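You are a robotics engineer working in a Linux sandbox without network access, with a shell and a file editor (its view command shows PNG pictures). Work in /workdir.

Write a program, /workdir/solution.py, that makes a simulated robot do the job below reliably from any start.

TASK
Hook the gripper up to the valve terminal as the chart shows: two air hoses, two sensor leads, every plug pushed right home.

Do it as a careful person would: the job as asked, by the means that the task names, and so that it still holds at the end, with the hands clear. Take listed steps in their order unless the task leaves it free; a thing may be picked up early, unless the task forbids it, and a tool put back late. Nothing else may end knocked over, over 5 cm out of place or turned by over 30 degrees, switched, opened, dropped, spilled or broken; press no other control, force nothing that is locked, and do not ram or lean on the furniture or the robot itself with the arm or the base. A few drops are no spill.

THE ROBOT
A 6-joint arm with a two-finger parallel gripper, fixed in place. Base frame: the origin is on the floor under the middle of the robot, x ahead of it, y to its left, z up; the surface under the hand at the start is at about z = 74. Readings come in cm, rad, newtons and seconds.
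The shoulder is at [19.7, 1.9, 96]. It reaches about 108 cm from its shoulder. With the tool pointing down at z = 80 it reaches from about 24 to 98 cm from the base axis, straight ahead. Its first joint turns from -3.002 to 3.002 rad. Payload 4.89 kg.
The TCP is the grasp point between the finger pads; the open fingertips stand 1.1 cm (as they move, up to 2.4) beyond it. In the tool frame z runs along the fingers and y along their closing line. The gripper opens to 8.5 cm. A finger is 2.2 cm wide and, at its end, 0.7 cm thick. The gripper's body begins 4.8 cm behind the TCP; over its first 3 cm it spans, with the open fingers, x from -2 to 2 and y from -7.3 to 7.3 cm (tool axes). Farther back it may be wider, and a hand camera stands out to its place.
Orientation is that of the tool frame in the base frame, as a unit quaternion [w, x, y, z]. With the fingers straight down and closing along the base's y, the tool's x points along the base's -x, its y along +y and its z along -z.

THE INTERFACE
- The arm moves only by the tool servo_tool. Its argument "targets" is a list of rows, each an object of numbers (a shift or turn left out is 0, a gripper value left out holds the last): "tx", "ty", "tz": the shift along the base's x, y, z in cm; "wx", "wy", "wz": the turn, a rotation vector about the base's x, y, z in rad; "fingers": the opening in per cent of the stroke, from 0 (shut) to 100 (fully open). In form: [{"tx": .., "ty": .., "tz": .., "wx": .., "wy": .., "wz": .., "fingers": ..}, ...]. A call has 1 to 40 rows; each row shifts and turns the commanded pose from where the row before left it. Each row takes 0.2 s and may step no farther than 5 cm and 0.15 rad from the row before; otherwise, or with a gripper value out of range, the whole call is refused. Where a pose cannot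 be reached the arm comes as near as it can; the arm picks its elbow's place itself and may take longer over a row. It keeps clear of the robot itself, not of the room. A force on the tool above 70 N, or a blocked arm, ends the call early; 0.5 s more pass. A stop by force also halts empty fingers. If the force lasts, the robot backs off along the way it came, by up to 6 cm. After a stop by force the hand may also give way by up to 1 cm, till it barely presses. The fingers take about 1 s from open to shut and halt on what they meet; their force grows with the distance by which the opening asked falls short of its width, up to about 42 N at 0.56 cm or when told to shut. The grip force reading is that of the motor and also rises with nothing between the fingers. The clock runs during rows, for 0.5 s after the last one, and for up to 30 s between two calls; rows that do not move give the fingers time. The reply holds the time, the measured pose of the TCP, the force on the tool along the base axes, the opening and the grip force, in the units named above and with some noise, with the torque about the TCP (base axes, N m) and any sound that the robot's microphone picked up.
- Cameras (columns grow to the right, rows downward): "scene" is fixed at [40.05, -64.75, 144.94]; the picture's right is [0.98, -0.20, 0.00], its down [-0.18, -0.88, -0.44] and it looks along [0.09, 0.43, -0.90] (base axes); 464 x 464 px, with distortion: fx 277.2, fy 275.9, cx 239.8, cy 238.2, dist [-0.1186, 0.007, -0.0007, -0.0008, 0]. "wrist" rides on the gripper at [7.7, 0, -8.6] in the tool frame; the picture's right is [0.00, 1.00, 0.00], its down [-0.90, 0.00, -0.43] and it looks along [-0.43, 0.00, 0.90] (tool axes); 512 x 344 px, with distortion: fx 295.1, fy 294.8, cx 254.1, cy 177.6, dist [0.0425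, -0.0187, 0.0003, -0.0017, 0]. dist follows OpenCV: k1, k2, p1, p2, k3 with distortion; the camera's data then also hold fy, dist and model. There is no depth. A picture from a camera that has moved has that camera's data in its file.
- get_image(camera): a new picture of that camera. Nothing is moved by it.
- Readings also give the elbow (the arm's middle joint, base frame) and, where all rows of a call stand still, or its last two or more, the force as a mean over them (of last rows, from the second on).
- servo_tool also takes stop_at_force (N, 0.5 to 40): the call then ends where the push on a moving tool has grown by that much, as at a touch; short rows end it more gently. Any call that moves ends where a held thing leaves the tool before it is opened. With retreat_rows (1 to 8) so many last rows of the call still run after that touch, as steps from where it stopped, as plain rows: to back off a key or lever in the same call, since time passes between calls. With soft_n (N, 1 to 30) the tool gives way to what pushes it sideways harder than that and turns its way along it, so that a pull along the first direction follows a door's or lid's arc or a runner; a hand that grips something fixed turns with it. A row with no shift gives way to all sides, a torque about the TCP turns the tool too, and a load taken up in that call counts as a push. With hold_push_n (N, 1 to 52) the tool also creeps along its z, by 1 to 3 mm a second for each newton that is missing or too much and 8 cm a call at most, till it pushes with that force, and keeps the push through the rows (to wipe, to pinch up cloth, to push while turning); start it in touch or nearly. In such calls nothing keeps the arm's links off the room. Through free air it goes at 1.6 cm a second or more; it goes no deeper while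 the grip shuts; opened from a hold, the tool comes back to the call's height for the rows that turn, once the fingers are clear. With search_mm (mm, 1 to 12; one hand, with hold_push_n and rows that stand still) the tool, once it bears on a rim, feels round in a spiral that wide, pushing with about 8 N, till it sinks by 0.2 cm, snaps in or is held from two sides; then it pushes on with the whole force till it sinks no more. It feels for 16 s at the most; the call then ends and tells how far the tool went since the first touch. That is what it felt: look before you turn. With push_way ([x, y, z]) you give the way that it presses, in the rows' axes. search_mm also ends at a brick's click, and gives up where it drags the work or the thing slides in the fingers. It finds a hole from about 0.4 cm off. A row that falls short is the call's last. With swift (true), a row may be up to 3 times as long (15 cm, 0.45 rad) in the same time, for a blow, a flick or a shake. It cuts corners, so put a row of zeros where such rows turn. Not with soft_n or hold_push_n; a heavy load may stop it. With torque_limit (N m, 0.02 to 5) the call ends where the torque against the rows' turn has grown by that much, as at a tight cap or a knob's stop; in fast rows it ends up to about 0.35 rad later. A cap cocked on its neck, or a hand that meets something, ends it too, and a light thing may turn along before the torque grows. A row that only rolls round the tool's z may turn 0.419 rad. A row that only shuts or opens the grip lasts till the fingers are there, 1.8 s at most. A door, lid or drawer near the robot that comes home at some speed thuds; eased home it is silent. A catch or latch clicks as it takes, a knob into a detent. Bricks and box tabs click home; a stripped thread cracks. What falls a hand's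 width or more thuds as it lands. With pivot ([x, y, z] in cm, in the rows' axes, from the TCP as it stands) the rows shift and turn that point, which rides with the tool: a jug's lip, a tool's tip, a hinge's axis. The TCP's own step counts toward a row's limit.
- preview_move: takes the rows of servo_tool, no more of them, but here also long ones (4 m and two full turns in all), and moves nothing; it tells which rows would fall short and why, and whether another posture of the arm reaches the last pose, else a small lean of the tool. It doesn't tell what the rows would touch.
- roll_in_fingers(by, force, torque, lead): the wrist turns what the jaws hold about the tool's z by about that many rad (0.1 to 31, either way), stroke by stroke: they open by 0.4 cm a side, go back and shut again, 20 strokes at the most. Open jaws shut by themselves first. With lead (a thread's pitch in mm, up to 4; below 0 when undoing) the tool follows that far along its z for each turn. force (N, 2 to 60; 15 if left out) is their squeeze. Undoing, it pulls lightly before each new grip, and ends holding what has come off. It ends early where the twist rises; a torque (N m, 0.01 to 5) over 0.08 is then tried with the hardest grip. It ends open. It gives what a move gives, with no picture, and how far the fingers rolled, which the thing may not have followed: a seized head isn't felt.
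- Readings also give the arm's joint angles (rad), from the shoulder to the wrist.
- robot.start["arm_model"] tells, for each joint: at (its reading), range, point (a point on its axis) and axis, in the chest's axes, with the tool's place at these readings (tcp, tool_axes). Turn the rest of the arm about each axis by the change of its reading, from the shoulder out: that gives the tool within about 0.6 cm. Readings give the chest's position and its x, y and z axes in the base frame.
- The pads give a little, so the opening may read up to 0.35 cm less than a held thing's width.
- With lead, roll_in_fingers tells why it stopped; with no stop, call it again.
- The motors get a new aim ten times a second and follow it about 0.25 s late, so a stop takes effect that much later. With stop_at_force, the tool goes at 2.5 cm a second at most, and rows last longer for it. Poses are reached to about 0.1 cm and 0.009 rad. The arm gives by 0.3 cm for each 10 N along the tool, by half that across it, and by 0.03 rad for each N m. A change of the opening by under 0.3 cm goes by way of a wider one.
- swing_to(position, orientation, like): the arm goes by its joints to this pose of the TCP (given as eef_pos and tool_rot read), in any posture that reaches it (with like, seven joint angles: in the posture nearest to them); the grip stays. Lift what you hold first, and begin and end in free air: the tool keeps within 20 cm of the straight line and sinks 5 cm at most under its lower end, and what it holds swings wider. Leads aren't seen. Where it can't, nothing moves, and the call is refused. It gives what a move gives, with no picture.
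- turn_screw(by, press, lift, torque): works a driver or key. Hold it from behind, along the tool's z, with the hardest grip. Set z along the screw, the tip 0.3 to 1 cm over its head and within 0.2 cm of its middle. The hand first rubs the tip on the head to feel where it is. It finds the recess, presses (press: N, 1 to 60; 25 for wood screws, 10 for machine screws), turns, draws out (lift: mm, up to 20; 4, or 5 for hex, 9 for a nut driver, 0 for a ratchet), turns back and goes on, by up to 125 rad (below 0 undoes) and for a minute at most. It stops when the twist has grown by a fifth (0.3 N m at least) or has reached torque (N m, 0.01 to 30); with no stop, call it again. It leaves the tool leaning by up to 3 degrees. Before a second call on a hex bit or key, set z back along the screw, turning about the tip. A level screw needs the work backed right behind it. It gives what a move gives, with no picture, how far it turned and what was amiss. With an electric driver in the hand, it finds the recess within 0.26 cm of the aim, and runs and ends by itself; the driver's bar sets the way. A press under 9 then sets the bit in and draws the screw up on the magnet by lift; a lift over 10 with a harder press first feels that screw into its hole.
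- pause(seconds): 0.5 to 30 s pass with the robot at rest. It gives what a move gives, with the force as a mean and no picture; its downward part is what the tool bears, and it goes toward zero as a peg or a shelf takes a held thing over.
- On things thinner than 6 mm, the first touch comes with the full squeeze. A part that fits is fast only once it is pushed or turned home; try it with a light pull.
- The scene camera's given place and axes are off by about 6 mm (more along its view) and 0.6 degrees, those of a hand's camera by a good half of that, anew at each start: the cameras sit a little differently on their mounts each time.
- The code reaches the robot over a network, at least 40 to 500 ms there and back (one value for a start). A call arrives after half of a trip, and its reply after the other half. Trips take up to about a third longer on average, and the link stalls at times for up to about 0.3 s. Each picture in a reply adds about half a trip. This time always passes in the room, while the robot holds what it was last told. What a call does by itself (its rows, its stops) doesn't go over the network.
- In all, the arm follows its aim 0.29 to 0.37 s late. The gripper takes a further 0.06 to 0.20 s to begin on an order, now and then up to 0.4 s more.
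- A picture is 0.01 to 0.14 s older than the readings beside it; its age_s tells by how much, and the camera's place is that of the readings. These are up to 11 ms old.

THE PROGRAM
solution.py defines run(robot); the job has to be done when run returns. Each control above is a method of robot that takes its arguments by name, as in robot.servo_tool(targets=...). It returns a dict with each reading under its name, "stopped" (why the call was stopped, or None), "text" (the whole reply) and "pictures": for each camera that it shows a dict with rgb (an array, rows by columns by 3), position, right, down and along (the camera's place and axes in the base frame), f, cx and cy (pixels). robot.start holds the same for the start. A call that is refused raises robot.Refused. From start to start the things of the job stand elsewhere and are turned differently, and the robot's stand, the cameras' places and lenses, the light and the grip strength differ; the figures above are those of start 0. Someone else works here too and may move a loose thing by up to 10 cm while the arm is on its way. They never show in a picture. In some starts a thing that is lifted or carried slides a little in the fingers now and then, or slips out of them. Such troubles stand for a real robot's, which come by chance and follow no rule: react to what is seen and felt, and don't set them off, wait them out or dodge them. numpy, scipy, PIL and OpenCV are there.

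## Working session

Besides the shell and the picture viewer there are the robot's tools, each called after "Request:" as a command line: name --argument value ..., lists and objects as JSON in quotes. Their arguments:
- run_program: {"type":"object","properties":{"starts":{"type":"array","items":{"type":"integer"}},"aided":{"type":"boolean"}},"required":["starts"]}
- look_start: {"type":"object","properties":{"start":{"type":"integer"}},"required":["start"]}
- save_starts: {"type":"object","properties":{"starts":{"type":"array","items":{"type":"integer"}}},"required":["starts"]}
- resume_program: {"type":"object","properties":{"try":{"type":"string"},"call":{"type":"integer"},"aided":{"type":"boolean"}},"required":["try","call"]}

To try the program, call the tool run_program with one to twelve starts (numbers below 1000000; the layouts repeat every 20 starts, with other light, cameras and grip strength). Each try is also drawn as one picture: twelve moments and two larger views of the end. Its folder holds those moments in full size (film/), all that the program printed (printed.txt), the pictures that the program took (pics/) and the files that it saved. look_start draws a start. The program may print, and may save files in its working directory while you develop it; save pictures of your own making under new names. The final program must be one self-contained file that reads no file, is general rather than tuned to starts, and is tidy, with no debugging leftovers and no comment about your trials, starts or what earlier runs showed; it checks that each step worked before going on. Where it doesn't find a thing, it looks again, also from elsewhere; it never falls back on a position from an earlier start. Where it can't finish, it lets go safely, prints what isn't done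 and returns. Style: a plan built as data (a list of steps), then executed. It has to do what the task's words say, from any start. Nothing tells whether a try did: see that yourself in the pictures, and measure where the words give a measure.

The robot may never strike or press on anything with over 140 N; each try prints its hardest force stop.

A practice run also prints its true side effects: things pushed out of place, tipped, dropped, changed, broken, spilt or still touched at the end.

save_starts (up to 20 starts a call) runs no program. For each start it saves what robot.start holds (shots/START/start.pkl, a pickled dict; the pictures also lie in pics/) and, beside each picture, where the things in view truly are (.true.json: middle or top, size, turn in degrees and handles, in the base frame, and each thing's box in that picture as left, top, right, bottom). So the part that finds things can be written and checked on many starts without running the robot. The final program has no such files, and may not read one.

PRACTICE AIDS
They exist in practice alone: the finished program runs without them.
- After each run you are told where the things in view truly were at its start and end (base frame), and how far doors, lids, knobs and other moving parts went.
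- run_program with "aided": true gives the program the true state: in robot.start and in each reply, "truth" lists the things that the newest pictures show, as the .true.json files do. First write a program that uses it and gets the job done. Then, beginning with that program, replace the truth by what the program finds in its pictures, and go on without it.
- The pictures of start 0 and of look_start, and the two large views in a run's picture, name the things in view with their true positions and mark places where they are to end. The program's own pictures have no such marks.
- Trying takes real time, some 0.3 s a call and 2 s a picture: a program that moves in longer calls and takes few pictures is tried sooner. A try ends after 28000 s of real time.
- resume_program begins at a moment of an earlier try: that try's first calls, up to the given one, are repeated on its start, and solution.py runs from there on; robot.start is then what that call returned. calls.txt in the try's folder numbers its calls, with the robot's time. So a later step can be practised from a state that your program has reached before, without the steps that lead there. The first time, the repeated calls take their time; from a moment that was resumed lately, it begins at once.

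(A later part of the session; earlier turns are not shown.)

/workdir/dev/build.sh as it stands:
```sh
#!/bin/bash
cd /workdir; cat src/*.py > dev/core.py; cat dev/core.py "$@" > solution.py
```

```bash
cd /workdir; sed -n 790,1290p solution.py
```

```text
    def outlooks(self):
        """Wrist pictures with their headings, turning to both sides at one place after another:
        toward the leads' colours in the scene picture, where the hand began, and toward the colours
        in all pictures so far."""
        arm = self.arm
        views, start = [View(self.robot.start["pictures"]["scene"], arm.frame)], arm.position
        for guided in (True, False, True):
            bearing = bench_bearing(views) if guided else heading_of(start)
            if bearing is None:
                continue
            place, lean = (45 * level(bearing) + 34 * UP, 25) if guided else (start, 0)
            for turn in (0, -35, 35, -70, 70):
                arm.move(place, (bearing + turn, lean), STROKE)
                views.append(arm.look())
                yield views[-1], attitude_of(arm.axes)[0]

    def survey(self):
        """Finds the ports and sets up the bench frame."""
        for view, heading in self.outlooks():
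            blocks = find_blocks(view, heading)
            if len(blocks) == len(BLOCKS) and abs(wrap(blocks["gripper"].heading - blocks["terminal"].heading)) < 20:
                try:
                    return self.measure(view, blocks)
                except Trouble as trouble:
                    print(f"looking again: {trouble}")
        raise Trouble("the ports were not found")

    def measure(self, first, blocks):
        arm = self.arm

        def middle_and_heading():
            left, right = blocks["gripper"].middle, blocks["terminal"].middle
            return left, right, (left + right) / 2, heading_of(left - right) - 90

        left, right, middle, heading = middle_and_heading()
        if abs(wrap(heading - blocks["gripper"].heading)) > 20:
            raise Trouble("the two rows of ports are not side by side")
        pictures = [first.picture]
        for point, turn, lean, away in ((middle, 0, 25, 30), (left, -30, 30, 21), (left, 10, 5, 22),
                                        (right, -10, 5, 22), (right, 30, 30, 21)):
            arm.move(aimed_at(point, heading + turn, lean, away), (heading + turn, lean))
            pictures.append(arm.look().picture)
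        blocks, arm.mount = calibrate(pictures, arm.frame, blocks)
        _, _, middle, heading = middle_and_heading()
        bench = Frame(*middle[:2], heading)
        for colour, ports in CHART.items():
            for port, block in itertools.product(ports, blocks.values()):
                if port in block.ports:
                    home = bench.point(block.ports[port] - block.inward * PLUG_LENGTH / 2 + arm.frame.origin)
                    self.homes[port] = Plug(colour, home, block.heading - heading)
        arm.work_in(bench)

    # -------------------------------------------------------- finding plugs

    def scan(self, centre):
        """Looks down on a part of the table from three places."""
        self.arm.rise_to(PASS_HEIGHT)
        x, y = np.clip(centre[0], -14, 0), np.clip(centre[1], -38, 32)
        side = 1 if self.arm.position[1] > y else -1
        views = []
        for back, aside, lean in ((-6, 8 * side, -2), (2, 0, -20), (-6, -8 * side, -2)):
            self.arm.move(np.array([x + back, y + aside, LOOK_HEIGHT]), (0, lean), STROKE)
            views.append(self.arm.look())
        scan = Scan(views, y)
        for colour, points in scan.points.items():
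            low = points[points[:, 2] < 1.5]
            if len(low) > 300 and colour not in self.last_seen:
                self.last_seen[colour] = low[low[:, 0] > np.percentile(low[:, 0], 80)].mean(axis=0)
        return scan

    def loose_plugs(self, scan, colour):
        seated = [self.homes[port].middle for port in CHART[colour] if port in self.seated]
        plugs = [plug for plug in scan.plugs[colour] if all(distance(plug.middle, home) > 1.2 for home in seated)]
        return plugs[:len(self.missing(colour))]

    def find(self, colour):
        """A scan, and the loose plugs of a lead in it; none if they show from nowhere."""
        centres = [self.last_seen[colour]] if colour in self.last_seen else []
        centres += sorted(self.STATIONS, key=lambda station: abs(station[1] - centres[0][1]) if centres else 0)
        for centre in centres:
            scan = self.scan(centre)
            plugs = self.loose_plugs(scan, colour)
            if plugs:
                break
        else:
            return scan, []
        middle = np.mean([plug.middle for plug in plugs], axis=0)
        one_unseen = len(plugs) < len(self.missing(colour))
        if one_unseen or np.any(np.abs(middle[:2] - centre[:2]) > (12, 9)):
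            second = self.scan((0, middle[1]) if one_unseen and centre[0] < -3 else middle)
            more = self.loose_plugs(second, colour)
            if len(more) >= len(plugs) or len(self.missing(colour)) == 1:
                scan, plugs = second, more
        self.last_seen[colour] = np.mean([plug.middle for plug in plugs], axis=0) if plugs else middle
        return scan, plugs

    def assign(self, scan, plugs):
        """Pairs of plug and port, in the order of work.

        The far port is served first, with the plug that lies toward it: so the lead is not twisted,
        and its other plug does not end up under it. A plug seen alone goes to the side away from
        its cable.
        """
        colour, side = plugs[0].colour, np.mean([plug.middle[1] for plug in plugs])
        ports = sorted(self.missing(colour), key=lambda port: -abs(self.homes[port].middle[1] - side))
        if len(plugs) < len(ports) and len(scan.points[colour]):
            away = side - scan.points[colour][:, 1].mean()
            ports.sort(key=lambda port: -away * self.homes[port].middle[1])
        toward = np.sign(self.homes[ports[0]].middle[1])
        return list(zip(sorted(plugs, key=lambda plug: -toward * plug.middle[1]), ports))

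    # ------------------------------------------------------- freeing a plug

    def room(self, grasp):
        """How far the hand stays from the fixtures and the seated plugs; 0 beyond the arm's reach."""
        rows = [self.homes[port].middle[1] for port in self.seated]
        boxes = np.array(FIXTURES + [(-4.2, 0.0, y - 1, y + 1, PORT_HEIGHT + 1) for y in rows])
        return grasp.room(boxes) if self.arm.reaches(grasp) else 0.0

    def within_reach(self, plug, port, clutter, margin=0.0):
        """Whether the hand can take a plug without meeting anything else."""
        grasp = Grasp.of_plug(plug, port)
        by_pin = near(clutter, plug.ahead(PLUG_LENGTH / 2 + 0.4), 1.2 + margin)
        return (self.room(grasp) > HAND_MARGIN + margin and grasp.finger_room(clutter) > margin
                and not np.any(by_pin[:, 2] > plug.middle[2]))

    def drawback(self, plug, port, clutter):
        """A cost for each way in which a plug would lie badly."""
        x, y, _ = plug.middle
        outside = max(STRIP_X[0] - x, 0) * 3 + max(x - STRIP_X[1], 0) + max(STRIP_Y[0] - y, y - STRIP_Y[1], 0) * 3
        return 3 * outside + sum(weight for margin, weight in ((0.0, 30), (0.7, 10), (1.5, 8))
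                                 if not self.within_reach(plug, port, clutter, margin))

    def best_hold(self, point, tangent, body, clutter):
        """The cost and the grasp of the best way to take a lead at a point; no grasp if all are too tight."""
        best = (np.inf, None)
        for (skew, roll, wider), turn, lean in itertools.product(BODY_HOLDS if body else CABLE_HOLDS,
                                                                 (0, 180), (0, 10, 20, 30)):
            grasp = Grasp.for_towing(point, (tangent + turn + skew, lean, roll), body, wider)
            tightness = max(0.2 - grasp.finger_room(clutter), 0) + 3 * max(HAND_MARGIN - self.room(grasp), 0)
            cost = 60 * tightness + 9 * abs(wider) + 0.5 * lean + abs(roll) + 0.02 * abs(wrap(grasp.heading))
            if tightness < 1.2 and cost < best[0]:
                best = (cost, grasp)
        cost, grasp = best
        if grasp and not body and grasp.opening < PLUG_OPENING:
            ample = Grasp.for_towing(point - UP, grasp.attitude, body, PLUG_OPENING - CABLE_OPENING)
            if ample.finger_room(clutter) > 0.2 and self.room(ample) > HAND_MARGIN:
                return cost, ample
        return best

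    def handholds(self, scan, plug, cable):
        """Ways to take a plug's body or, less gladly, its cable: each with its cost and the lead's heading."""
        places = [(10 * abs(along), True, plug.ahead(along), plug.heading, cable[:4]) for along in (0, -0.9, 0.9)]
        for i in range(1, len(cable) - 1):
            cost = 15 + 0.8 * i + 3 * cable[i][2] + 20 * (i < 3)
            tangent = heading_of(cable[i - 1] - cable[i + 1])
            places.append((cost, False, cable[i], tangent, cable[max(i - 3, 0):i + 4]))
        for first, body, point, tangent, stretch in places:
            clutter = scan.clutter(plug, stretch)
            cost, grasp = self.best_hold(point, tangent, body, near(clutter, point, 6))
            if grasp:
                snags = sum(distance(grasp.position, snag) < 2.5 for snag in self.snags)
                yield first + cost + 15 * snags, grasp, tangent

    def plan_tow(self, scan, plug, port):
        """The cost, the grasp and the pull of the tow that brings a plug best into the open."""
        cable = scan.trace(plug)
        clutter = scan.clutter(plug, cable)
        anchors = [self.homes[name].middle for name in CHART[plug.colour] if name in self.seated]
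        lying = Plug(plug.colour, [*plug.middle[:2], PLUG_REST], plug.heading)
        best = (np.inf, None, None)
        for first, grasp, tangent in self.handholds(scan, plug, cable):
            for length, turn in itertools.product((4, 6, 8, 11, 14, 17, 20, 24), range(-80, 81, 16)):
                pull = -length * level(tangent + turn)
                path = [grasp.shifted(part * pull + 1.5 * UP) for part in (0.25, 0.5, 0.75, 1)]
                stretch = sum(distance(grasp.position + pull, a) - distance(grasp.position, a) for a in anchors)
                cost = first + length * (1 + abs(turn) / 120) + 3 * max(stretch, 0)
                if cost >= best[0] or path[-1].position[0] < -32 or min(map(self.room, path)) < 0.4:
                    continue
                cost += self.drawback(lying.shifted(pull), port, clutter)
                cost += 4 * sum(place.finger_room(clutter) < 0 for place in path)
                if cost < best[0]:
                    best = (cost, grasp, pull)
        return best

    def free(self, scan, plug, port):
        """Brings a plug into the open: lifted if it lies by a finished lead or faces away, else towed.

        Every third time that a plug needs this, the other way is tried.
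        """
        fenced_in = any(len(near(scan.points[colour], plug.middle, 4)) for colour in CHART if not self.missing(colour))
        self.hauls[port] += 1
        if (fenced_in or abs(plug.heading) > FACING_AWAY) != (self.hauls[port] % 3 == 0):
            cable = scan.trace(plug)
            self.lift_out(plug, cable, self.handholds(scan, plug, cable), port)
        else:
            self.tow(scan, plug, port)

    def tow(self, scan, plug, port):
        """Draws a plug along, low over the table, or one that lies against it if that is much easier."""
        plans = [(*self.plan_tow(scan, other, port), other) for colour in CHART
                 for other in self.loose_plugs(scan, colour) if distance(other.middle, plug.middle) < 3.6]
        _, grasp, pull, chosen = min(plans, key=lambda plan: plan[0] + 12 * (plan[3] is not plug))
        if grasp is None:
            raise Trouble(f"the hand cannot get at the {plug.colour} plug or its cable")
        self.haul(chosen, grasp, [grasp.shifted(1.5 * UP), grasp.shifted(1.5 * UP + pull)])

    def lift_out(self, plug, cable, holds, port):
        """Lifts a plug over the other leads and lays it down beside them, facing the blocks.

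        It goes to its port's side, unless its whole lead still lies on the other.
        """
        holds = sorted(holds, key=lambda hold: hold[0] + 1.5 * distance(hold[1].position, plug.middle))
        row, y = self.homes[port].middle[1], plug.middle[1]
        side = np.sign(y if len(self.missing(plug.colour)) > 1 and abs(y) > 14 else row)
        heading = 45 * np.sign(row) if abs(plug.heading) > FACING_AWAY else np.clip(plug.heading, -45, 45)
        wish = Plug(plug.colour, (np.mean(STRIP_X), side * (abs(row) + 10), PLUG_REST), heading)
        places = self.open_places(wish, port, self.scan(wish.middle).clutter(plug, cable))
        for (_, grasp, _), place in itertools.product(holds, places[:40]):
            goal = grasp.following(plug, place)
            if goal.position[0] > -28 and self.room(goal) > HAND_MARGIN:
                break
        else:
            raise Trouble(f"the hand cannot get at the {plug.colour} plug or its cable")
        (x, y, _), over = grasp.position, (goal.position + place.middle) / 2
        path = [Grasp(np.array([x, y, LIFT_HEIGHT]), grasp.attitude),
                Grasp(np.array([min(x, over[0]), y, LIFT_HEIGHT]), grasp.attitude),
                Grasp(np.array([*over[:2], LIFT_HEIGHT]), goal.attitude), goal.shifted(1.5 * UP)]
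        self.haul(plug, grasp, path)

    def fish_out(self, colour):
        """Follows a lead from its seated end till it passes out of sight, and lifts it out there."""
        seated = [self.homes[port] for port in CHART[colour] if port in self.seated]
        if not seated:
            raise Trouble(f"no {colour} plug was found")
        scan = self.scan((-12, seated[0].middle[1]))
        cable = scan.trace(seated[0], 60)[:12:-1]
        if len(cable) < 4:
            raise Trouble(f"the loose {colour} plug was not found, and its cable cannot be followed")
        end = Plug(colour, cable[0], heading_of(cable[0] - cable[3]))
        holds = [hold for hold in self.handholds(scan, end, cable) if hold[1].closing == CABLE_CLOSING]
        self.lift_out(end, cable, holds, *self.missing(colour))

    def haul(self, plug, grasp, path):
        """Takes a lead, moves it along some poses and lets go at the table, where they end or it
        catches. Its cable is stiff enough to keep its shape."""
        arm = self.arm
        self.snags.append(grasp.position)
        self.hover(grasp)
        self.close_on(grasp, slack=0.55)
        stopped = any(arm.move(pose.position, pose.attitude, step=2, force=GUARD_FORCE) for pose in path)
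        if stopped:
            arm.shift(0.3 * (grasp.position - arm.position) * [1, 1, 0], step=2, force=GUARD_FORCE)
        arm.shift((path[-1].position[2] - 1.2 - arm.position[2]) * UP, step=0.5, force=TOUCH_FORCE)
        arm.grip(max(grasp.opening, CABLE_OPENING + 0.4))
        self.last_seen[plug.colour] = plug.middle + arm.position - grasp.position
        if stopped:
            raise Trouble(f"the {plug.colour} lead caught on something or slipped from the fingers")

    def open_places(self, wish, port, clutter):
        """Places near a wished-for one where a plug and its cable can lie flat and free, the best first."""
        def cost(place):
            crossed = sum(len(near(clutter, place.ahead(-length), 1.2)) > 0 for length in (4, 6, 8))
            return (distance(place.middle, wish.middle) + 0.1 * abs(wrap(place.heading - wish.heading))
                    + 5 * crossed + self.drawback(place, port, clutter))

        places = [Plug(wish.colour, (x, wish.middle[1] + aside, PLUG_REST), wish.heading + turn)
                  for x in np.linspace(*STRIP_X, 5) for aside in range(-14, 15, 2) for turn in (0, -30, 30)]
        return sorted(places, key=cost)

    # ------------------------------------------------------ handling a plug

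    def hover(self, grasp):
        arm, above = self.arm, np.array([*grasp.position[:2], PASS_HEIGHT])
        arm.move(above, grasp.attitude, grasp.opening)
        if distance(arm.position, above) > 5 or arm.move(grasp.position + 6.5 * UP, grasp.attitude):
            raise Trouble("the hand could not come down there")

    def close_on(self, grasp, slack=0.25):
        """Comes down, till the fingertips touch the table if the grasp lies on it, and closes.

        The full squeeze follows only once the fingers have felt a plug between them.
        """
        arm = self.arm
        on_table = grasp.tip_height() < 0.3
        if not arm.move(grasp.position + 2 * UP, grasp.attitude, step=1, force=GUARD_FORCE):
            arm.move(grasp.position - 0.6 * on_table * UP, step=0.2, force=TOUCH_FORCE)
        if arm.position[2] > grasp.position[2] + slack:
            raise Trouble("the fingers met something on their way down")
        arm.grip(grasp.closing)
        if arm.opening < grasp.closing + 0.04:
            arm.grip(grasp.opening)
            raise Trouble("the fingers closed on nothing")
        if self.holding():
            arm.grip(0)

    def holding(self):
        return 1.1 < self.arm.opening < 1.8

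    def pick(self, scan, plug, port):
        """Takes a plug, after a last look at it."""
        self.hover(Grasp.of_plug(plug, port))
        view = self.arm.look()
        if not plug.likeness(view) > 0.4:
            raise Trouble(f"the {plug.colour} plug is no longer where it was")
        grasp = Grasp.of_plug(plug.fitted([*scan.views, view]).settled(), port)
        self.close_on(grasp)
        if not self.holding():
            self.arm.grip(PLUG_OPENING)
            raise Trouble(f"the fingers did not close on the {plug.colour} plug alone")

    def carry(self, goal, lane):
        """Takes the held plug to a pose, by a lane in front of the blocks."""
        arm = self.arm
        x, y, z = arm.position
        height, ahead = max(CARRY_HEIGHT, z), (0, goal.lean)
        legs = [((x, y, height), None), ((min(x, lane), y, height), ahead), ((lane, goal.position[1], height), ahead),
                ((*goal.position[:2], height), goal.attitude), (goal.position, goal.attitude)]
        for place, attitude in legs:
            stopped = arm.move(np.array(place), attitude, step=2, force=GUARD_FORCE)
            if stopped and self.holding() and self.unhook():
                stopped = arm.move(np.array(place), attitude, step=2, force=GUARD_FORCE)
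            if not self.holding():
                raise Trouble("the plug slipped out of the fingers")
            if stopped:
                raise Trouble("the plug or its cable caught on something")

    def unhook(self):
        """Lifts the held plug's cable off whatever the pull on the hand points to; tells if it tried."""
        arm = self.arm
        start, way = arm.position, unit(arm.mean_force())
        length = min(start[2] / max(-way[2], 0.2), 22)
        x, y, _ = start + (length + 5) * way
        over = Grasp(np.array([x, np.clip(y, -50, 40), 0.7 * length + 2]), (0, GRASP_LEAN))
        if way[2] > 0 or x > STRIP_X[1] or self.room(over) < HAND_MARGIN:
            return False
        arm.move(over.position, over.attitude, step=2, force=GUARD_FORCE)
        arm.shift((0.3 * length + 10) * UP, step=2, force=1.5 * GUARD_FORCE)
        arm.move(np.array([*start[:2], arm.position[2]]), step=2, force=GUARD_FORCE)
        return True

    def insert(self, port):
        """Pushes the held plug in till it snaps, tries it with a light pull and lets go."""
        arm, home = self.arm, self.homes[port]
        seat = Grasp.of_plug(home, port)
        before = seat.shifted(0.12 * UP - (PIN_LENGTH + 1.0) * home.way)

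        def entered():
            return self.holding() and (seat.position - arm.position) @ home.way < 0.6

        self.carry(before, lane=-15 if len(self.missing(home.colour)) > 1 else -8)
        for spiral_mm in (5, 10):
            snaps = arm.snaps
            arm.move(before.position + 0.7 * home.way, seat.attitude, step=0.3, force=GUARD_FORCE)
            arm.press_into(home.way, spiral_mm)
            if arm.snaps == snaps and entered():
                arm.press_firmly(home.way)
            if arm.snaps == snaps and entered():
                self.straighten(seat, home)
            if arm.snaps > snaps and self.sits_fast(home):
                return self.leave(port)
            arm.shift((before.position - arm.position) @ home.way * home.way, step=0.3, force=PUSH_FORCE)
            if not self.holding():
                raise Trouble("the plug slipped out of the fingers")
            if entered():
                return self.leave(port)
        raise Trouble(f"the plug did not snap into {port}")

    def straighten(self, seat, home):
        """Lets a plug that sticks in its port come into line with it, takes it anew and pushes again."""
        arm = self.arm
        arm.grip(PLUG_OPENING - 0.2)
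        arm.move(seat.position - 0.5 * home.way, seat.attitude, step=0.3, force=GUARD_FORCE)
        arm.grip(0)
        arm.press_firmly(home.way)

    def sits_fast(self, home):
        """Whether the held plug is at its port and resists a light pull."""
        arm, deepest = self.arm, self.arm.position
        stopped = arm.shift(-0.8 * home.way, step=0.1, force=PULL_FORCE)
        return stopped and (deepest - arm.position) @ home.way < 0.3 and abs(deepest[1] - home.middle[1]) < 1

    def leave(self, port):
        """Pushes once more, as the pull may have drawn the plug back a little, and lets go."""
        arm, way = self.arm, self.homes[port].way
        arm.press(way, PUSH_FORCE)
        arm.grip(PLUG_OPENING - 0.2)
        arm.shift(8 * UP - 1.5 * way)
        self.seated.add(port)

    def put_down(self, place, port):
        """Lays a held plug on the table, at a place if it can be brought there, and opens."""
        arm, grasp = self.arm, Grasp.of_plug(place, port)
        if self.holding():
            try:
                self.carry(grasp.shifted(UP), lane=-8)
            except Trouble as trouble:
                print(f"putting the plug down here: {trouble}")
            arm.shift((grasp.position[2] - arm.position[2]) * UP, step=0.5, force=TOUCH_FORCE)
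        arm.grip(PLUG_OPENING)
        self.last_seen[place.colour] = arm.position

    def plug_in(self, scan, plug, port):
        self.pick(scan, plug, port)
        try:
            if plug.middle[2] > PLUG_REST and port not in self.laid_down:
                self.laid_down.add(port)
                raise Trouble(f"the {plug.colour} plug did not lie flat, so it is laid down and taken anew")
            self.insert(port)
        except Trouble:
            wish = Plug(plug.colour, plug.middle, np.clip(plug.heading, -45, 45))
            self.put_down(self.open_places(wish, port, scan.clutter(plug, scan.trace(plug)))[0], port)
            raise

    def push_home(self, plug, port):
        """Takes a plug that stands out of its port and pushes it the rest of the way."""
        arm, home = self.arm, self.homes[port]
        grasp = Grasp.of_plug(home.shifted(((plug.middle - home.middle) @ home.way - 0.1) * home.way), port)
        self.hover(grasp)
        self.close_on(grasp)
        arm.press_firmly(home.way)
        if self.sits_fast(home):
            return self.leave(port)
        arm.shift(-(PIN_LENGTH + 1.0) * home.way, step=0.3, force=PUSH_FORCE)
        self.put_down(Plug(plug.colour, (STRIP_X[1] - 3, 2 * home.middle[1], PLUG_REST), 0), port)

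    # ------------------------------------------------------------ the steps

    def connect(self, colour):
        """Plugs in both ends of a lead, looking afresh before each move."""
        setbacks, forward = 0, 3
        for _ in range(20):
            if not self.missing(colour) or setbacks > 3:
                break
            scan, plugs = self.find(colour)
            try:
                if not plugs:
                    setbacks += 1
                    self.fish_out(colour)
                    continue
                (plug, port), *trailing = self.assign(scan, plugs)
                standing = [(p, name) for p in plugs for name in self.missing(colour)
                            if distance(p.middle, self.homes[name].middle) < PIN_LENGTH + 0.3]
                if standing:
                    self.push_home(*standing[0])
                elif forward and trailing and trailing[0][0].middle[0] > STRIP_X[1] + 3.5:
                    forward -= 1
                    self.free(scan, *trailing[0])
                elif setbacks == 2 or not self.within_reach(plug, port, scan.clutter(plug, scan.trace(plug, 3))):
                    self.free(scan, plug, port)
                    setbacks = 0
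                else:
                    self.plug_in(scan, plug, port)
                    setbacks = 0
            except Trouble as trouble:
                setbacks += 1
                print(f"trying again: {trouble}")
        if self.missing(colour):
            raise Trouble(f"the {colour} lead is not in yet")

    def inspect(self):
        """Looks whether every plug sits right home."""
        scan = self.scan((-4, 0))
        believed, self.seated = self.seated, {port for port, home in self.homes.items() if self.shows_home(scan, home)}
        for port in believed - self.seated:
            self.last_seen[self.homes[port].colour] = self.homes[port].middle
        self.passed = len(self.seated) == len(self.homes)

    def shows_home(self, scan, home):
        seen = home.fitted(scan.views)
        off = seen.middle - home.middle
        likeness = [value for value in map(seen.likeness, scan.views) if np.isfinite(value)]
        return bool(likeness) and np.mean(likeness) > 0.4 and off @ home.way > -0.08 and np.linalg.norm(off) < 0.8

    def withdraw(self):
        """Lets go and lifts the hand clear."""
        if self.homes:
            self.arm.grip(max(self.arm.opening, PLUG_OPENING))
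            self.arm.rise_to(LOOK_HEIGHT)


def run(robot):
    job = Job(robot)
    for name, *arguments in PLAN:
        try:
            getattr(job, name)(*arguments)
        except (Trouble, ValueError, robot.Refused) as trouble:
            print(f"{' '.join([name, *arguments])}: {trouble}")
        if job.passed or not job.homes:
            break
    job.withdraw()
    undone = [f"{colour} plug in {port}" for colour in CHART for port in job.missing(colour)]
    print("Not done: " + ", ".join(undone) if undone else "All eight plugs are home.")
```

```bash
cd /workdir; python3 - <<'E'
import re,glob
for p in sorted(glob.glob('src/*.py')):
    s=open(p).read()
    print(p, repr(s[:12]), repr(s[-12:]))
E
```

```text
src/a_head.py '"""Hooks the' 'k out."""\n\n\n'
src/b_geom.py '# ----------' 'urn cover\n\n\n'
src/c_ports.py '# ----------' '), x[:6]\n\n\n\n'
src/d_leads.py '# ----------' 'ate(kept)\n\n\n'
src/e_hand.py '# ----------' 'turn view\n\n\n'
src/f_job.py '# ----------' 'are home.")\n'
```

```bash
cd /workdir; python3 - <<'E'
p='src/c_ports.py'
s=open(p).read().rstrip('\n')+'\n\n\n'
open(p,'w').write(s)
E
dev/build.sh; cmp solution.py dev/core.py && echo same; python3 -c "import ast;ast.parse(open('solution.py').read())"; grep -nE "open\(|import os|pickle|truth|imwrite|LOG|DEBUG" solution.py; awk 'length>120' solution.py | wc -l; md5sum solution.py; cp solution.py old/final_candidate_1.py
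```

```text
same
654:def percent_open(opening):
715:            rows[0]["fingers"] = percent_open(opening)
730:        self.servo([{"fingers": percent_open(opening)}])
0
f544a51c81bb45225d4246b526677dd7  solution.py
```

Request:
run_program --starts '[225,226,229,230,232,234,235,237,238,239,223,221]'

```text
start 225: the program ran to its end; ended at 660 s after 283 calls; force stops 0; side effects: none; picture: runs/037_start225/film.png
truly, at the start (base frame, cm): yellow sensor lead middle [91.9, -9.0, 74.3]; yellow plug middle [98.5, -21.3, 74.6], turned -162.0 degrees; yellow plug middle [93.9, -22.8, 74.6], turned -162.0 degrees; blue air hose middle [71.8, -12.0, 74.3]; blue plug middle [82.6, -17.2, 74.7], turned -127.0 degrees; blue plug middle [79.7, -21.0, 74.7], turned -127.0 degrees; red air hose middle [38.5, -33.8, 74.3]; red plug middle [48.0, -41.0, 74.7], turned -138.0 degrees; red plug middle [44.4, -44.1, 74.7], turned -138.0 degrees; green sensor lead middle [36.9, -58.0, 74.3]; green plug middle [48.7, -65.4, 74.6], turned -132.0 degrees; green plug middle [45.5, -69.0, 74.6], turned -132.0 degrees
truly, at the end (base frame, cm): yellow sensor lead middle [58.9, -28.4, 76.2]; yellow plug middle [77.1, -26.6, 78.5], turned -135.0 degrees; yellow plug middle [57.4, -46.3, 78.5], turned -135.0 degrees; blue air hose middle [58.1, -30.1, 76.9]; blue plug middle [72.0, -31.7, 78.5], turned -135.0 degrees; blue plug middle [60.0, -43.7, 78.5], turned -135.0 degrees; red air hose middle [58.3, -29.4, 76.4]; red plug middle [69.4, -34.2, 78.5], turned -135.0 degrees; red plug middle [62.5, -41.2, 78.5], turned -135.0 degrees; green sensor lead middle [56.5, -31.4, 77.0]; green plug middle [74.5, -29.1, 78.5], turned -135.0 degrees;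 green plug middle [54.9, -48.8, 78.5], turned -135.0 degrees; hook-up chart middle [92.0, -55.7, 92.8], turned -133.0 degrees
All eight plugs are home.

start 226: the program ran to its end; ended at 890 s after 342 calls; force stops 0; side effects: none; picture: runs/037_start226/film.png
truly, at the start (base frame, cm): yellow sensor lead middle [76.3, -21.9, 74.3]; yellow plug middle [85.4, -32.6, 74.6], turned -130.0 degrees; blue air hose middle [61.8, -25.6, 74.3]; blue plug middle [73.7, -27.2, 74.7], turned -109.0 degrees; blue plug middle [72.1, -31.8, 74.7], turned -109.0 degrees; red air hose middle [43.4, -59.9, 74.6]
truly, at the end (base frame, cm): yellow sensor lead middle [58.9, -35.5, 76.3]; yellow plug middle [77.0, -33.7, 78.5], turned -134.0 degrees; yellow plug middle [57.4, -53.3, 78.5], turned -135.0 degrees; blue air hose middle [57.8, -37.4, 76.9]; blue plug middle [72.0, -38.8, 78.5], turned -135.0 degrees; blue plug middle [60.0, -50.7, 78.5], turned -136.0 degrees; red air hose middle [58.3, -36.4, 76.5]; red plug middle [69.4, -41.3, 78.5], turned -135.0 degrees; red plug middle [62.5, -48.2, 78.5], turned -135.0 degrees; green sensor lead middle [56.7, -38.0, 77.0]; green plug middle [74.5, -36.2, 78.5], turned -134.0 degrees; green plug middle [54.9, -55.8, 78.5], turned -136.0 degrees; hook-up chart middle [87.6, -63.0, 92.8], turned -126.0 degrees
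All eight plugs are home.

start 229: the program ran to its end; ended at 707 s after 300 calls; force stops 0; side effects: none; picture: runs/037_start229/film.png
truly, at the start (base frame, cm): yellow sensor lead middle [67.0, -7.6, 74.3]; yellow plug middle [74.2, -19.6, 74.6], turned -159.0 degrees; yellow plug middle [69.7, -21.3, 74.6], turned -159.0 degrees; blue air hose middle [46.4, -9.9, 74.3]; blue plug middle [57.7, -13.8, 74.7], turned -121.0 degrees; blue plug middle [55.3, -18.0, 74.7], turned -120.0 degrees; red air hose middle [28.1, -32.0, 74.3]; red plug middle [34.5, -42.1, 74.7], turned -159.0 degrees; red plug middle [30.0, -43.8, 74.7], turned -159.0 degrees; green sensor lead middle [21.2, -46.1, 74.3]; green plug middle [32.0, -54.9, 74.6], turned -170.0 degrees; green plug middle [27.3, -55.7, 74.6], turned -170.0 degrees; hook-up chart middle [72.8, -46.4, 92.8], turned -123.0 degrees
truly, at the end (base frame, cm): yellow sensor lead middle [41.4, -24.8, 76.3]; yellow plug middle [59.4, -23.1, 78.5], turned -135.0 degrees; yellow plug middle [39.7, -42.7, 78.5], turned -136.0 degrees; blue air hose middle [40.5, -26.5, 76.8]; blue plug middle [54.3, -28.2, 78.5], turned -135.0 degrees; blue plug middle [42.3, -40.1, 78.5], turned -136.0 degrees; red air hose middle [41.0, -25.5, 76.5]; red plug middle [51.7, -30.7, 78.5], turned -135.0 degrees; red plug middle [44.8, -37.6, 78.5], turned -136.0 degrees; green sensor lead middle [38.4, -28.1, 76.5]; green plug middle [56.8, -25.6, 78.5], turned -135.0 degrees; green plug middle [37.2, -45.2, 78.5], turned -135.0 degrees; hook-up chart middle [72.8, -46.4, 92.8], turned -123.0 degrees
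All eight plugs are home.

start 230: the program ran to its end; ended at 1017 s after 426 calls; force stops 0; side effects: none; picture: runs/037_start230/film.png
truly, at the start (base frame, cm): yellow sensor lead middle [84.2, -11.1, 74.3]; yellow plug middle [92.6, -19.4, 74.6], turned -115.0 degrees; yellow plug middle [90.5, -23.7, 74.6], turned -115.0 degrees; blue air hose middle [71.4, -14.8, 74.3]; blue plug middle [83.4, -14.4, 74.7], turned -99.0 degrees; blue plug middle [82.6, -19.1, 74.7], turned -99.0 degrees; red air hose middle [38.9, -43.3, 74.3]; red plug middle [50.4, -46.4, 74.7], turned -117.0 degrees; red plug middle [48.3, -50.7, 74.7], turned -117.0 degrees; green sensor lead middle [37.3, -73.7, 74.3]; green plug middle [51.3, -73.2, 74.6], turned -98.0 degrees; green plug middle [50.7, -77.9, 74.6], turned -98.0 degrees
truly, at the end (base frame, cm): yellow sensor lead middle [61.0, -30.0, 77.7]; yellow plug middle [77.0, -26.6, 78.5], turned -134.0 degrees; yellow plug middle [57.4, -46.2, 78.5], turned 44.0 degrees; blue air hose middle [57.9, -30.7, 76.8]; blue plug middle [71.9, -31.7, 78.5], turned -135.0 degrees; blue plug middle [60.0, -43.7, 78.5], turned -135.0 degrees; red air hose middle [58.1, -29.5, 76.4]; red plug middle [69.4, -34.2, 78.5], turned -135.0 degrees; red plug middle [62.5, -41.1, 78.5], turned -135.0 degrees; green sensor lead middle [59.8, -36.3, 78.6]; green plug middle [54.8, -48.8, 78.6], turned -135.0 degrees; green plug middle [74.5, -29.1, 78.5], turned -134.0 degrees; hook-up chart middle [89.3, -51.2, 92.8], turned -132.0 degrees
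trying again: the yellow plug did not lie flat, so it is laid down and taken anew
trying again: the plug or its cable caught on something
All eight plugs are home.

start 232: the program ran to its end; ended at 768 s after 339 calls; force stops 0; side effects: none; picture: runs/037_start232/film.png
truly, at the start (base frame, cm): yellow sensor lead middle [62.7, -11.9, 74.3]; yellow plug middle [71.6, -22.7, 74.6], turned -150.0 degrees; yellow plug middle [67.4, -25.1, 74.6], turned -150.0 degrees; blue air hose middle [52.3, -8.1, 74.1]; blue plug middle [62.9, -13.7, 74.7], turned -128.0 degrees; blue plug middle [59.9, -17.4, 74.7], turned -130.0 degrees; red air hose middle [32.7, -48.1, 74.3]; red plug middle [39.9, -57.6, 74.7], turned -154.0 degrees; red plug middle [35.6, -59.7, 74.7], turned -154.0 degrees; green sensor lead middle [28.0, -72.0, 74.3]; green plug middle [42.0, -71.5, 74.6], turned -98.0 degrees; green plug middle [41.3, -76.2, 74.6], turned -98.0 degrees
truly, at the end (base frame, cm): yellow sensor lead middle [48.4, -31.8, 76.6]; yellow plug middle [66.5, -30.1, 78.5], turned -135.0 degrees; yellow plug middle [46.8, -49.8, 78.5], turned -135.0 degrees; blue air hose middle [47.2, -33.9, 76.7]; blue plug middle [61.4, -35.2, 78.5], turned -135.0 degrees; blue plug middle [49.4, -47.2, 78.5], turned -136.0 degrees; red air hose middle [47.8, -32.8, 76.3]; red plug middle [58.8, -37.8, 78.5], turned -135.0 degrees; red plug middle [51.9, -44.7, 78.5], turned -135.0 degrees; green sensor lead middle [48.3, -37.5, 78.2]; green plug middle [63.9, -32.7, 78.5], turned -135.0 degrees; green plug middle [44.3, -52.3, 78.5], turned -135.0 degrees; hook-up chart middle [77.5, -61.4, 92.8], turned -138.0 degrees
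trying again: the plug slipped out of the fingers
All eight plugs are home.

start 234: the program ran to its end; ended at 698 s after 317 calls; force stops 0; side effects: none; picture: runs/037_start234/film.png
truly, at the start (base frame, cm): yellow sensor lead middle [92.3, -12.2, 74.3]; yellow plug middle [103.6, -20.6, 74.6], turned -137.0 degrees; yellow plug middle [100.1, -23.9, 74.6], turned -137.0 degrees; blue air hose middle [79.7, -14.4, 74.3]; blue plug middle [89.4, -21.5, 74.7], turned -138.0 degrees; blue plug middle [85.9, -24.7, 74.7], turned -138.0 degrees; red air hose middle [40.2, -41.8, 74.3]; red plug middle [51.6, -45.3, 74.7], turned -119.0 degrees; red plug middle [49.3, -49.6, 74.7], turned -119.0 degrees; green sensor lead middle [37.0, -66.9, 74.3]
truly, at the end (base frame, cm): yellow sensor lead middle [58.8, -28.5, 76.2]; yellow plug middle [77.1, -26.6, 78.5], turned -135.0 degrees; yellow plug middle [57.4, -46.3, 78.5], turned -135.0 degrees; blue air hose middle [58.0, -30.1, 76.7]; blue plug middle [71.9, -31.7, 78.5], turned -135.0 degrees; blue plug middle [60.0, -43.7, 78.5], turned -135.0 degrees; red air hose middle [58.1, -29.5, 76.4]; red plug middle [69.4, -34.2, 78.5], turned -135.0 degrees; red plug middle [62.5, -41.2, 78.5], turned -135.0 degrees; green sensor lead middle [58.5, -33.4, 77.7]; green plug middle [74.5, -29.1, 78.5], turned -135.0 degrees; green plug middle [54.9, -48.8, 78.5], turned -135.0 degrees; hook-up chart middle [90.6, -49.7, 92.8], turned -123.0 degrees
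All eight plugs are home.

start 235: the program ran to its end; ended at 566 s after 249 calls; force stops 0; side effects: none; picture: runs/037_start235/film.png
truly, at the start (base frame, cm): yellow sensor lead middle [68.4, -12.2, 74.2]; yellow plug middle [81.8, -16.2, 74.6], turned -116.0 degrees; yellow plug middle [79.7, -20.5, 74.6], turned -116.0 degrees; blue air hose middle [63.2, -23.2, 74.3]; blue plug middle [72.9, -30.3, 74.7], turned -137.0 degrees; blue plug middle [69.4, -33.6, 74.7], turned -137.0 degrees; red air hose middle [37.0, -48.9, 74.3]; red plug middle [43.3, -59.1, 74.7], turned -160.0 degrees; red plug middle [38.7, -60.8, 74.7], turned -160.0 degrees; green sensor lead middle [31.2, -69.1, 74.3]; green plug middle [45.2, -70.1, 74.6], turned -104.0 degrees; green plug middle [44.0, -74.7, 74.6], turned -104.0 degrees
truly, at the end (base frame, cm): yellow sensor lead middle [55.5, -39.1, 76.2]; yellow plug middle [73.5, -37.2, 78.5], turned -135.0 degrees; yellow plug middle [53.9, -56.9, 78.5], turned -135.0 degrees; blue air hose middle [54.6, -40.6, 76.8]; blue plug middle [68.4, -42.3, 78.4], turned -135.0 degrees; blue plug middle [56.4, -54.3, 78.5], turned -136.0 degrees; red air hose middle [55.0, -39.8, 76.4]; red plug middle [65.9, -44.8, 78.5], turned -135.0 degrees; red plug middle [59.0, -51.8, 78.5], turned -135.0 degrees; green sensor lead middle [53.0, -41.3, 76.4]; green plug middle [71.0, -39.7, 78.4], turned -136.0 degrees; green plug middle [51.3, -59.4, 78.5], turned -135.0 degrees; hook-up chart middle [83.0, -71.0, 92.8], turned -131.0 degrees
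All eight plugs are home.

start 237: the program ran to its end; ended at 792 s after 308 calls; force stops 0; side effects: none; picture: runs/037_start237/film.png
truly, at the start (base frame, cm): yellow sensor lead middle [90.5, -8.2, 74.3]; yellow plug middle [95.8, -21.2, 74.6], turned -168.0 degrees; yellow plug middle [91.2, -22.2, 74.6], turned -168.0 degrees; blue air hose middle [70.0, -18.0, 74.3]; blue plug middle [76.6, -28.0, 74.7], turned -157.0 degrees; blue plug middle [72.2, -29.8, 74.7], turned -157.0 degrees; red air hose middle [44.9, -47.4, 74.3]; red plug middle [51.4, -57.4, 74.7], turned -158.0 degrees; red plug middle [47.0, -59.1, 74.7], turned -158.0 degrees; green sensor lead middle [40.7, -73.3, 74.3]; green plug middle [54.7, -73.5, 74.6], turned -101.0 degrees
truly, at the end (base frame, cm): yellow sensor lead middle [63.2, -33.3, 78.2]; yellow plug middle [60.9, -49.8, 78.5], turned -135.0 degrees; yellow plug middle [80.6, -30.1, 78.5], turned 45.0 degrees; blue air hose middle [61.8, -33.5, 76.7]; blue plug middle [75.5, -35.2, 78.5], turned -135.0 degrees; blue plug middle [63.5, -47.2, 78.5], turned -136.0 degrees; red air hose middle [63.1, -32.3, 76.3]; red plug middle [72.9, -37.8, 78.5], turned -135.0 degrees; red plug middle [66.0, -44.7, 78.5], turned -135.0 degrees; green sensor lead middle [61.8, -35.8, 77.1]; green plug middle [78.0, -32.7, 78.5], turned -135.0 degrees; green plug middle [58.4, -52.3, 78.5], turned -135.0 degrees; hook-up chart middle [97.2, -57.5, 92.8], turned -129.0 degrees
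All eight plugs are home.

start 238: the program ran to its end; ended at 624 s after 273 calls; force stops 0; side effects: none; picture: runs/037_start238/film.png
truly, at the start (base frame, cm): yellow sensor lead middle [61.1, 2.5, 74.2]; yellow plug middle [74.8, -0.5, 74.6], turned -112.0 degrees; yellow plug middle [73.0, -4.9, 74.6], turned -112.0 degrees; blue air hose middle [52.8, -5.2, 74.3]; blue plug middle [64.8, -5.0, 74.7], turned -100.0 degrees; blue plug middle [63.9, -9.7, 74.7], turned -100.0 degrees; red air hose middle [29.3, -45.3, 74.3]; red plug middle [39.6, -50.9, 74.7], turned -128.0 degrees; red plug middle [37.0, -54.8, 74.7], turned -131.0 degrees; green sensor lead middle [19.7, -46.7, 74.3]; green plug middle [29.7, -56.2, 74.6], turned -138.0 degrees; green plug middle [26.4, -59.0, 74.6], turned -142.0 degrees
truly, at the end (base frame, cm): yellow sensor lead middle [48.4, -24.9, 76.2]; yellow plug middle [66.5, -23.1, 78.5], turned -135.0 degrees; yellow plug middle [46.8, -42.7, 78.5], turned -135.0 degrees; blue air hose middle [47.5, -26.6, 76.9]; blue plug middle [61.4, -28.1, 78.5], turned -135.0 degrees; blue plug middle [49.4, -40.1, 78.5], turned -136.0 degrees; red air hose middle [47.9, -25.7, 76.4]; red plug middle [58.8, -30.7, 78.5], turned -135.0 degrees; red plug middle [51.9, -37.6, 78.5], turned -135.0 degrees; green sensor lead middle [46.1, -27.0, 76.3]; green plug middle [63.8, -25.5, 78.5], turned -134.0 degrees; green plug middle [44.3, -45.3, 78.5], turned -135.0 degrees; hook-up chart middle [81.9, -51.2, 92.8], turned -128.0 degrees
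All eight plugs are home.

start 239: the program ran to its end; ended at 776 s after 312 calls; force stops 0; side effects: none; picture: runs/037_start239/film.png
truly, at the start (base frame, cm): yellow sensor lead middle [67.7, -10.8, 74.3]; yellow plug middle [79.7, -17.9, 74.6], turned -131.0 degrees; yellow plug middle [76.6, -21.6, 74.6], turned -131.0 degrees; blue air hose middle [52.6, -15.0, 74.3]; blue plug middle [60.6, -24.0, 74.7], turned -150.0 degrees; blue plug middle [56.5, -26.4, 74.7], turned -150.0 degrees; red air hose middle [28.6, -29.4, 74.3]; red plug middle [34.1, -40.0, 74.7], turned -164.0 degrees; red plug middle [29.5, -41.3, 74.7], turned -164.0 degrees; green sensor lead middle [10.0, -57.3, 74.3]; green plug middle [23.9, -58.8, 74.6], turned -106.0 degrees; green plug middle [22.6, -63.4, 74.6], turned -106.0 degrees; hook-up chart middle [73.8, -51.2, 92.8], turned -132.0 degrees
truly, at the end (base frame, cm): yellow sensor lead middle [44.8, -28.4, 76.3]; yellow plug middle [62.9, -26.6, 78.5], turned -135.0 degrees; yellow plug middle [43.3, -46.2, 78.5], turned -135.0 degrees; blue air hose middle [44.0, -30.0, 76.9]; blue plug middle [57.8, -31.7, 78.5], turned -135.0 degrees; blue plug middle [45.8, -43.7, 78.5], turned -136.0 degrees; red air hose middle [44.2, -29.3, 76.5]; red plug middle [55.3, -34.2, 78.5], turned -135.0 degrees; red plug middle [48.4, -41.1, 78.5], turned -135.0 degrees; green sensor lead middle [42.4, -30.7, 76.7]; green plug middle [60.4, -29.1, 78.5], turned -136.0 degrees; green plug middle [40.7, -48.8, 78.5], turned -135.0 degrees; hook-up chart middle [73.8, -51.2, 92.8], turned -132.0 degrees
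trying again: the yellow lead caught on something or slipped from the fingers
trying again: the plug slipped out of the fingers
All eight plugs are home.

start 223: the program ran to its end; ended at 857 s after 365 calls; force stops 0; side effects: none; picture: runs/037_start223/film.png
truly, at the start (base frame, cm): yellow sensor lead middle [68.2, -1.9, 74.3]; yellow plug middle [77.7, -12.2, 74.6], turned -147.0 degrees; yellow plug middle [73.7, -14.8, 74.7], turned -147.0 degrees; blue air hose middle [69.0, -10.7, 74.4]; blue plug middle [73.6, -21.8, 74.7], turned -167.0 degrees; blue plug middle [68.9, -22.8, 74.7], turned -171.0 degrees; red air hose middle [25.2, -39.0, 74.4]; red plug middle [32.9, -48.1, 74.7], turned -151.0 degrees; red plug middle [28.7, -50.4, 74.7], turned -152.0 degrees; green sensor lead middle [25.7, -48.6, 74.3]; green plug middle [37.4, -56.3, 74.6], turned -133.0 degrees; green plug middle [34.1, -59.8, 74.6], turned -133.0 degrees; hook-up chart middle [77.6, -53.4, 92.8], turned -145.0 degrees
truly, at the end (base frame, cm): yellow sensor lead middle [45.0, -28.7, 77.0]; yellow plug middle [62.9, -26.6, 78.5], turned 44.0 degrees; yellow plug middle [43.3, -46.2, 78.5], turned 44.0 degrees; blue air hose middle [44.5, -30.9, 77.8]; blue plug middle [45.8, -43.7, 78.5], turned -136.0 degrees; blue plug middle [57.8, -31.7, 78.5], turned -134.0 degrees; red air hose middle [43.9, -29.6, 76.4]; red plug middle [55.3, -34.2, 78.5], turned -135.0 degrees; red plug middle [48.4, -41.2, 78.5], turned -135.0 degrees; green sensor lead middle [42.7, -30.4, 76.5]; green plug middle [60.4, -29.1, 78.5], turned -134.0 degrees; green plug middle [40.7, -48.8, 78.5], turned -135.0 degrees; hook-up chart middle [77.6, -53.4,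 92.8], turned -145.0 degrees
All eight plugs are home.

start 221: the program ran to its end; ended at 770 s after 322 calls; force stops 0; side effects: none; picture: runs/037_start221/film.png
truly, at the start (base frame, cm): yellow sensor lead middle [88.6, -0.6, 74.3]; yellow plug middle [94.9, -13.1, 74.6], turned -163.0 degrees; yellow plug middle [90.3, -14.5, 74.6], turned -163.0 degrees; blue air hose middle [71.6, -5.0, 74.3]; blue plug middle [79.4, -14.2, 74.7], turned -151.0 degrees; blue plug middle [75.2, -16.5, 74.7], turned -151.0 degrees; red air hose middle [39.6, -51.0, 74.3]; red plug middle [49.2, -56.7, 74.7], turned -119.0 degrees; red plug middle [46.9, -60.9, 74.7], turned -119.0 degrees; green sensor lead middle [20.4, -43.0, 74.3]; green plug middle [33.4, -48.3, 74.6], turned -122.0 degrees; green plug middle [30.8, -52.4, 74.6], turned -122.0 degrees
truly, at the end (base frame, cm): yellow sensor lead middle [53.3, -22.4, 77.4]; yellow plug middle [70.0, -19.5, 78.5], turned 45.0 degrees; yellow plug middle [50.3, -39.2, 78.5], turned -135.0 degrees; blue air hose middle [50.8, -23.2, 76.7]; blue plug middle [64.9, -24.6, 78.4], turned -135.0 degrees; blue plug middle [52.9, -36.6, 78.5], turned -135.0 degrees; red air hose middle [51.6, -22.1, 76.3]; red plug middle [62.3, -27.2, 78.5], turned -135.0 degrees; red plug middle [55.4, -34.1, 78.5], turned -135.0 degrees; green sensor lead middle [49.4, -23.6, 77.1]; green plug middle [67.4, -22.1, 78.5], turned -135.0 degrees; green plug middle [47.8, -41.7, 78.5], turned -135.0 degrees; hook-up chart middle [86.9, -42.9, 92.8], turned -144.0 degrees
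All eight plugs are home.
```

```bash
cd /workdir; ls runs/037_start238 runs/037_start238/film; ls runs/037_start238/pics | tail -12; tail -45 runs/037_start238/calls.txt | cut -c1-220; cat dev/logger.py
```

```text
runs/037_start238:
calls.txt
film
film.png
pics
printed.txt
solution.py

runs/037_start238/film:
00_0s.png
01_29s.png
02_56s.png
03_82s.png
04_114s.png
05_147s.png
06_197s.png
07_246s.png
08_310s.png
09_405s.png
10_507s.png
11_624s.png
288_wrist.json
288_wrist.png
290_wrist.json
290_wrist.png
293_wrist.json
293_wrist.png
312_wrist.json
312_wrist.png
314_wrist.json
314_wrist.png
316_wrist.json
316_wrist.png
229 535.2 s servo_tool
230 541.0 s servo_tool
231 542.1 s servo_tool
232 544.8 s servo_tool
233 547.9 s servo_tool
234 549.4 s servo_tool
235 551.0 s servo_tool
236 554.2 s servo_tool
237 554.3 s get_image
238 556.0 s servo_tool
239 556.1 s get_image
240 557.7 s servo_tool
241 557.9 s get_image
242 562.9 s servo_tool
243 563.0 s get_image
244 564.6 s servo_tool
245 564.8 s get_image
246 566.4 s servo_tool
247 566.6 s get_image
248 573.5 s servo_tool
249 575.3 s servo_tool
250 575.4 s get_image
251 578.3 s servo_tool
252 581.5 s servo_tool
253 582.9 s servo_tool
254 583.8 s servo_tool
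255 588.0 s servo_tool
256 591.1 s servo_tool
257 596.0 s servo_tool
258 598.4 s servo_tool
259 601.0 s servo_tool
260 602.6 s servo_tool
261 607.5 s servo_tool
262 608.9 s servo_tool
263 611.7 s servo_tool
264 613.5 s servo_tool
265 615.0 s servo_tool
266 616.6 s servo_tool
267 618.2 s servo_tool
268 618.3 s get_image
269 620.0 s servo_tool
270 620.1 s get_image
271 621.8 s servo_tool
272 621.9 s get_image
273 623.7 s servo_tool


# ---- dev logging
import pickle, time, traceback
LOG = {'ev': []}
def _say(*a): LOG.setdefault('txt', []).append(' '.join(str(x) for x in a))
def _r(x, n=2): return np.round(np.asarray(x, float), n).tolist()
_look = Arm.look
def look(self):
    v = _look(self)
    LOG['ev'].append(dict(k='pic', pic=v.picture, hidden=np.packbits(v.hidden), pos=self.position, axes=self.axes, opening=self.opening, t=self.reading['t'], tag=LOG.get('tag')))
    v.n = len(LOG['ev']) - 1
    return v
Arm.look = look
_servo = Arm.servo
def servo(self, rows, **o):
    res = _servo(self, rows, **o); r = self.reading; st = r['stopped']
    if res and not st and LOG.get('tag') != 'scan': _say('      SHORT', _r(self.position, 0), LOG.get('tag'))
    LOG['calls'] = LOG.get('calls', 0) + 1
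    quiet = o.get('stop_at_force') in (TOUCH_FORCE, PULL_FORCE) or 'snap' in r['text']
    if (st or 'heard' in r['text']) and not (quiet and st and ('changed by' in st or 'sank' in st)): _say('      stop', r['t'], _r(self.position), 'w', self.opening, 'F', _r(np.array(r['force']) @ self.frame.axes, 1), [l for l in r['text'].split('\n') if l.startswith(('heard', 'the tool went'))], str(st)[:75])
    return res
Arm.servo = servo
def _wrap(name, before=None, after=None):
    f = getattr(Job, name)
    def g(self, *a, **k):
        LOG['tag'] = name
        try: r = f(self, *a, **k)
        except Trouble as t:
            _say('   !!', name, self.arm.reading['t'], t); raise
        if after: after(self, r, *a)
        return r
    setattr(Job, name, g)
def _p(p): return f"{p.colour} {_r(p.middle,1)} h{p.heading:.0f} r{p.rise:.0f}"
_assign = Job.assign
def assign(s, scan, plugs):
    r = _assign(s, scan, plugs); _say(f"t{s.arm.reading['t']:.0f} find", _p(r[0][0]), '->', r[0][1], 'pics', [LOG['n0']]); [_say('   +', _r(p.middle[:2], 0), f'h{p.heading:.0f}') for p, _ in r[1:]]
    return r
Job.assign = assign
_wrap('find', after=lambda s, r, c: LOG.update(n0=r[0].views[0].n))
_wrap('open_places', after=lambda s, r, *a: _say('   rest', _r(r[0].middle[:2], 0), f'h{r[0].heading:.0f}'))
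_wrap('fish_out', after=lambda s, r, *a: _say('   FISHED')); _wrap('lift_out')
_wrap('unhook', after=lambda s, r: _say('   UNHOOK', r, _r(s.arm.position, 0), 'pic', s.arm.look().n))
_wrap('straighten', after=lambda s, r, *a: _say('   STRAIGHTENED'))
_firm = Arm.press_firmly
def press_firmly(self, way):
    n = self.snaps; _firm(self, way); _say('   FIRM', self.snaps > n, _r(self.force, 0), _r(self.position - LOG['seat']))
Arm.press_firmly = press_firmly
_leave = Job.leave
def leave(self, port):
    arm = self.arm; g = arm.grip
    def grip(o):
        p = arm.position; g(o); LOG.setdefault('leave', []).append((port, _r(p - LOG['seat']), _r(arm.position - LOG['seat']), _r(arm.force, 0)))
    arm.grip = grip; _leave(self, port); del arm.grip
Job.leave = leave
_wrap('push_home', after=lambda s, r, *a: _say('   pushed home'))
_wrap('shows_home', after=lambda s, r, sc, h: r or _say('   NOT HOME', _p(h), _r(h.fitted(sc.views).middle - h.middle), sc.views[0].n))
_wrap('scan', after=lambda s, r, c: LOG['ev'].append(dict(k='scan', views=[v.n for v in r.views], corner=r.corner)))
_haul = Job.haul
def haul(s, plug, g, path):
    _say('   tow' if len(path) == 2 else '   LIFT', _r(g.position[:2], 0), f'{plug.colour[0]}h{g.heading:.0f}' + (' CABLE' if g.closing < .5 else '') + (f' lean{g.lean} roll{g.attitude[2]} open{g.opening:.1f}' if g.lean or g.attitude[2] or g.opening not in (PLUG_OPENING, CABLE_OPENING) else ''), 'by', _r((path[-1].position - g.position)[:2], 0))
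    _haul(s, plug, g, path)
Job.haul = haul
_wrap('close_on', after=lambda s, r, g: (_say('   grip', str(s.arm.opening) + (f"/{s.arm.reading['grip_force']:.0f}N" if g.closing < .5 else ''), 'err', _r((s.arm.position - g.position) @ level_axes(g.heading)), 'F', s.arm.reading['force'], 'pic', s.arm.look().n)))
_wrap('carry', after=lambda s, r, g, *a: _say('   carried', s.arm.opening, 'err', _r(s.arm.position - g.position), 'pic', s.arm.look().n))
_wrap('free'); _wrap('pick'); _wrap('put_down'); _wrap('insert')
_press = Arm.press_into
def press_into(self, way, sp):
    p0, t0 = self.position, self.reading['t']; n = self.snaps; _press(self, way, sp); r = self.snaps > n
    _say('   press', r, f"{self.reading['t']-t0:.1f}s", 'off', _r(self.position - LOG['seat']), 'w', self.opening, 'pic', self.look().n)
    return r
Arm.press_into = press_into
_ins = Job.insert
def insert(self, port):
    LOG['seat'] = Grasp.of_plug(self.homes[port], port).position
    return _ins(self, port)
Job.insert = insert
_init = Job.__init__
def init(self, robot): _init(self, robot); LOG['job'] = self
Job.__init__ = init
_run = run
def run(robot):
    try: _run(robot)
    except Exception: _say(traceback.format_exc()); print(traceback.format_exc()[-600:])
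    job = LOG.pop('job')
    LOG.update(origin=job.arm.frame.origin, heading=heading_of(job.arm.frame.axes[:, 0]), mount=job.arm.mount, homes={k: (p.colour, p.middle, p.heading) for k, p in job.homes.items()})
    for e in LOG['ev']:
        if e['k'] == 'pic': e['pic'] = dict(e['pic'], rgb=cv2.imencode('.png', e['pic']['rgb'])[1])
    pickle.dump(LOG, open('log.pkl', 'wb')); open('log.txt', 'w').write('\n'.join(LOG.get('txt', [])) + '\n')
```

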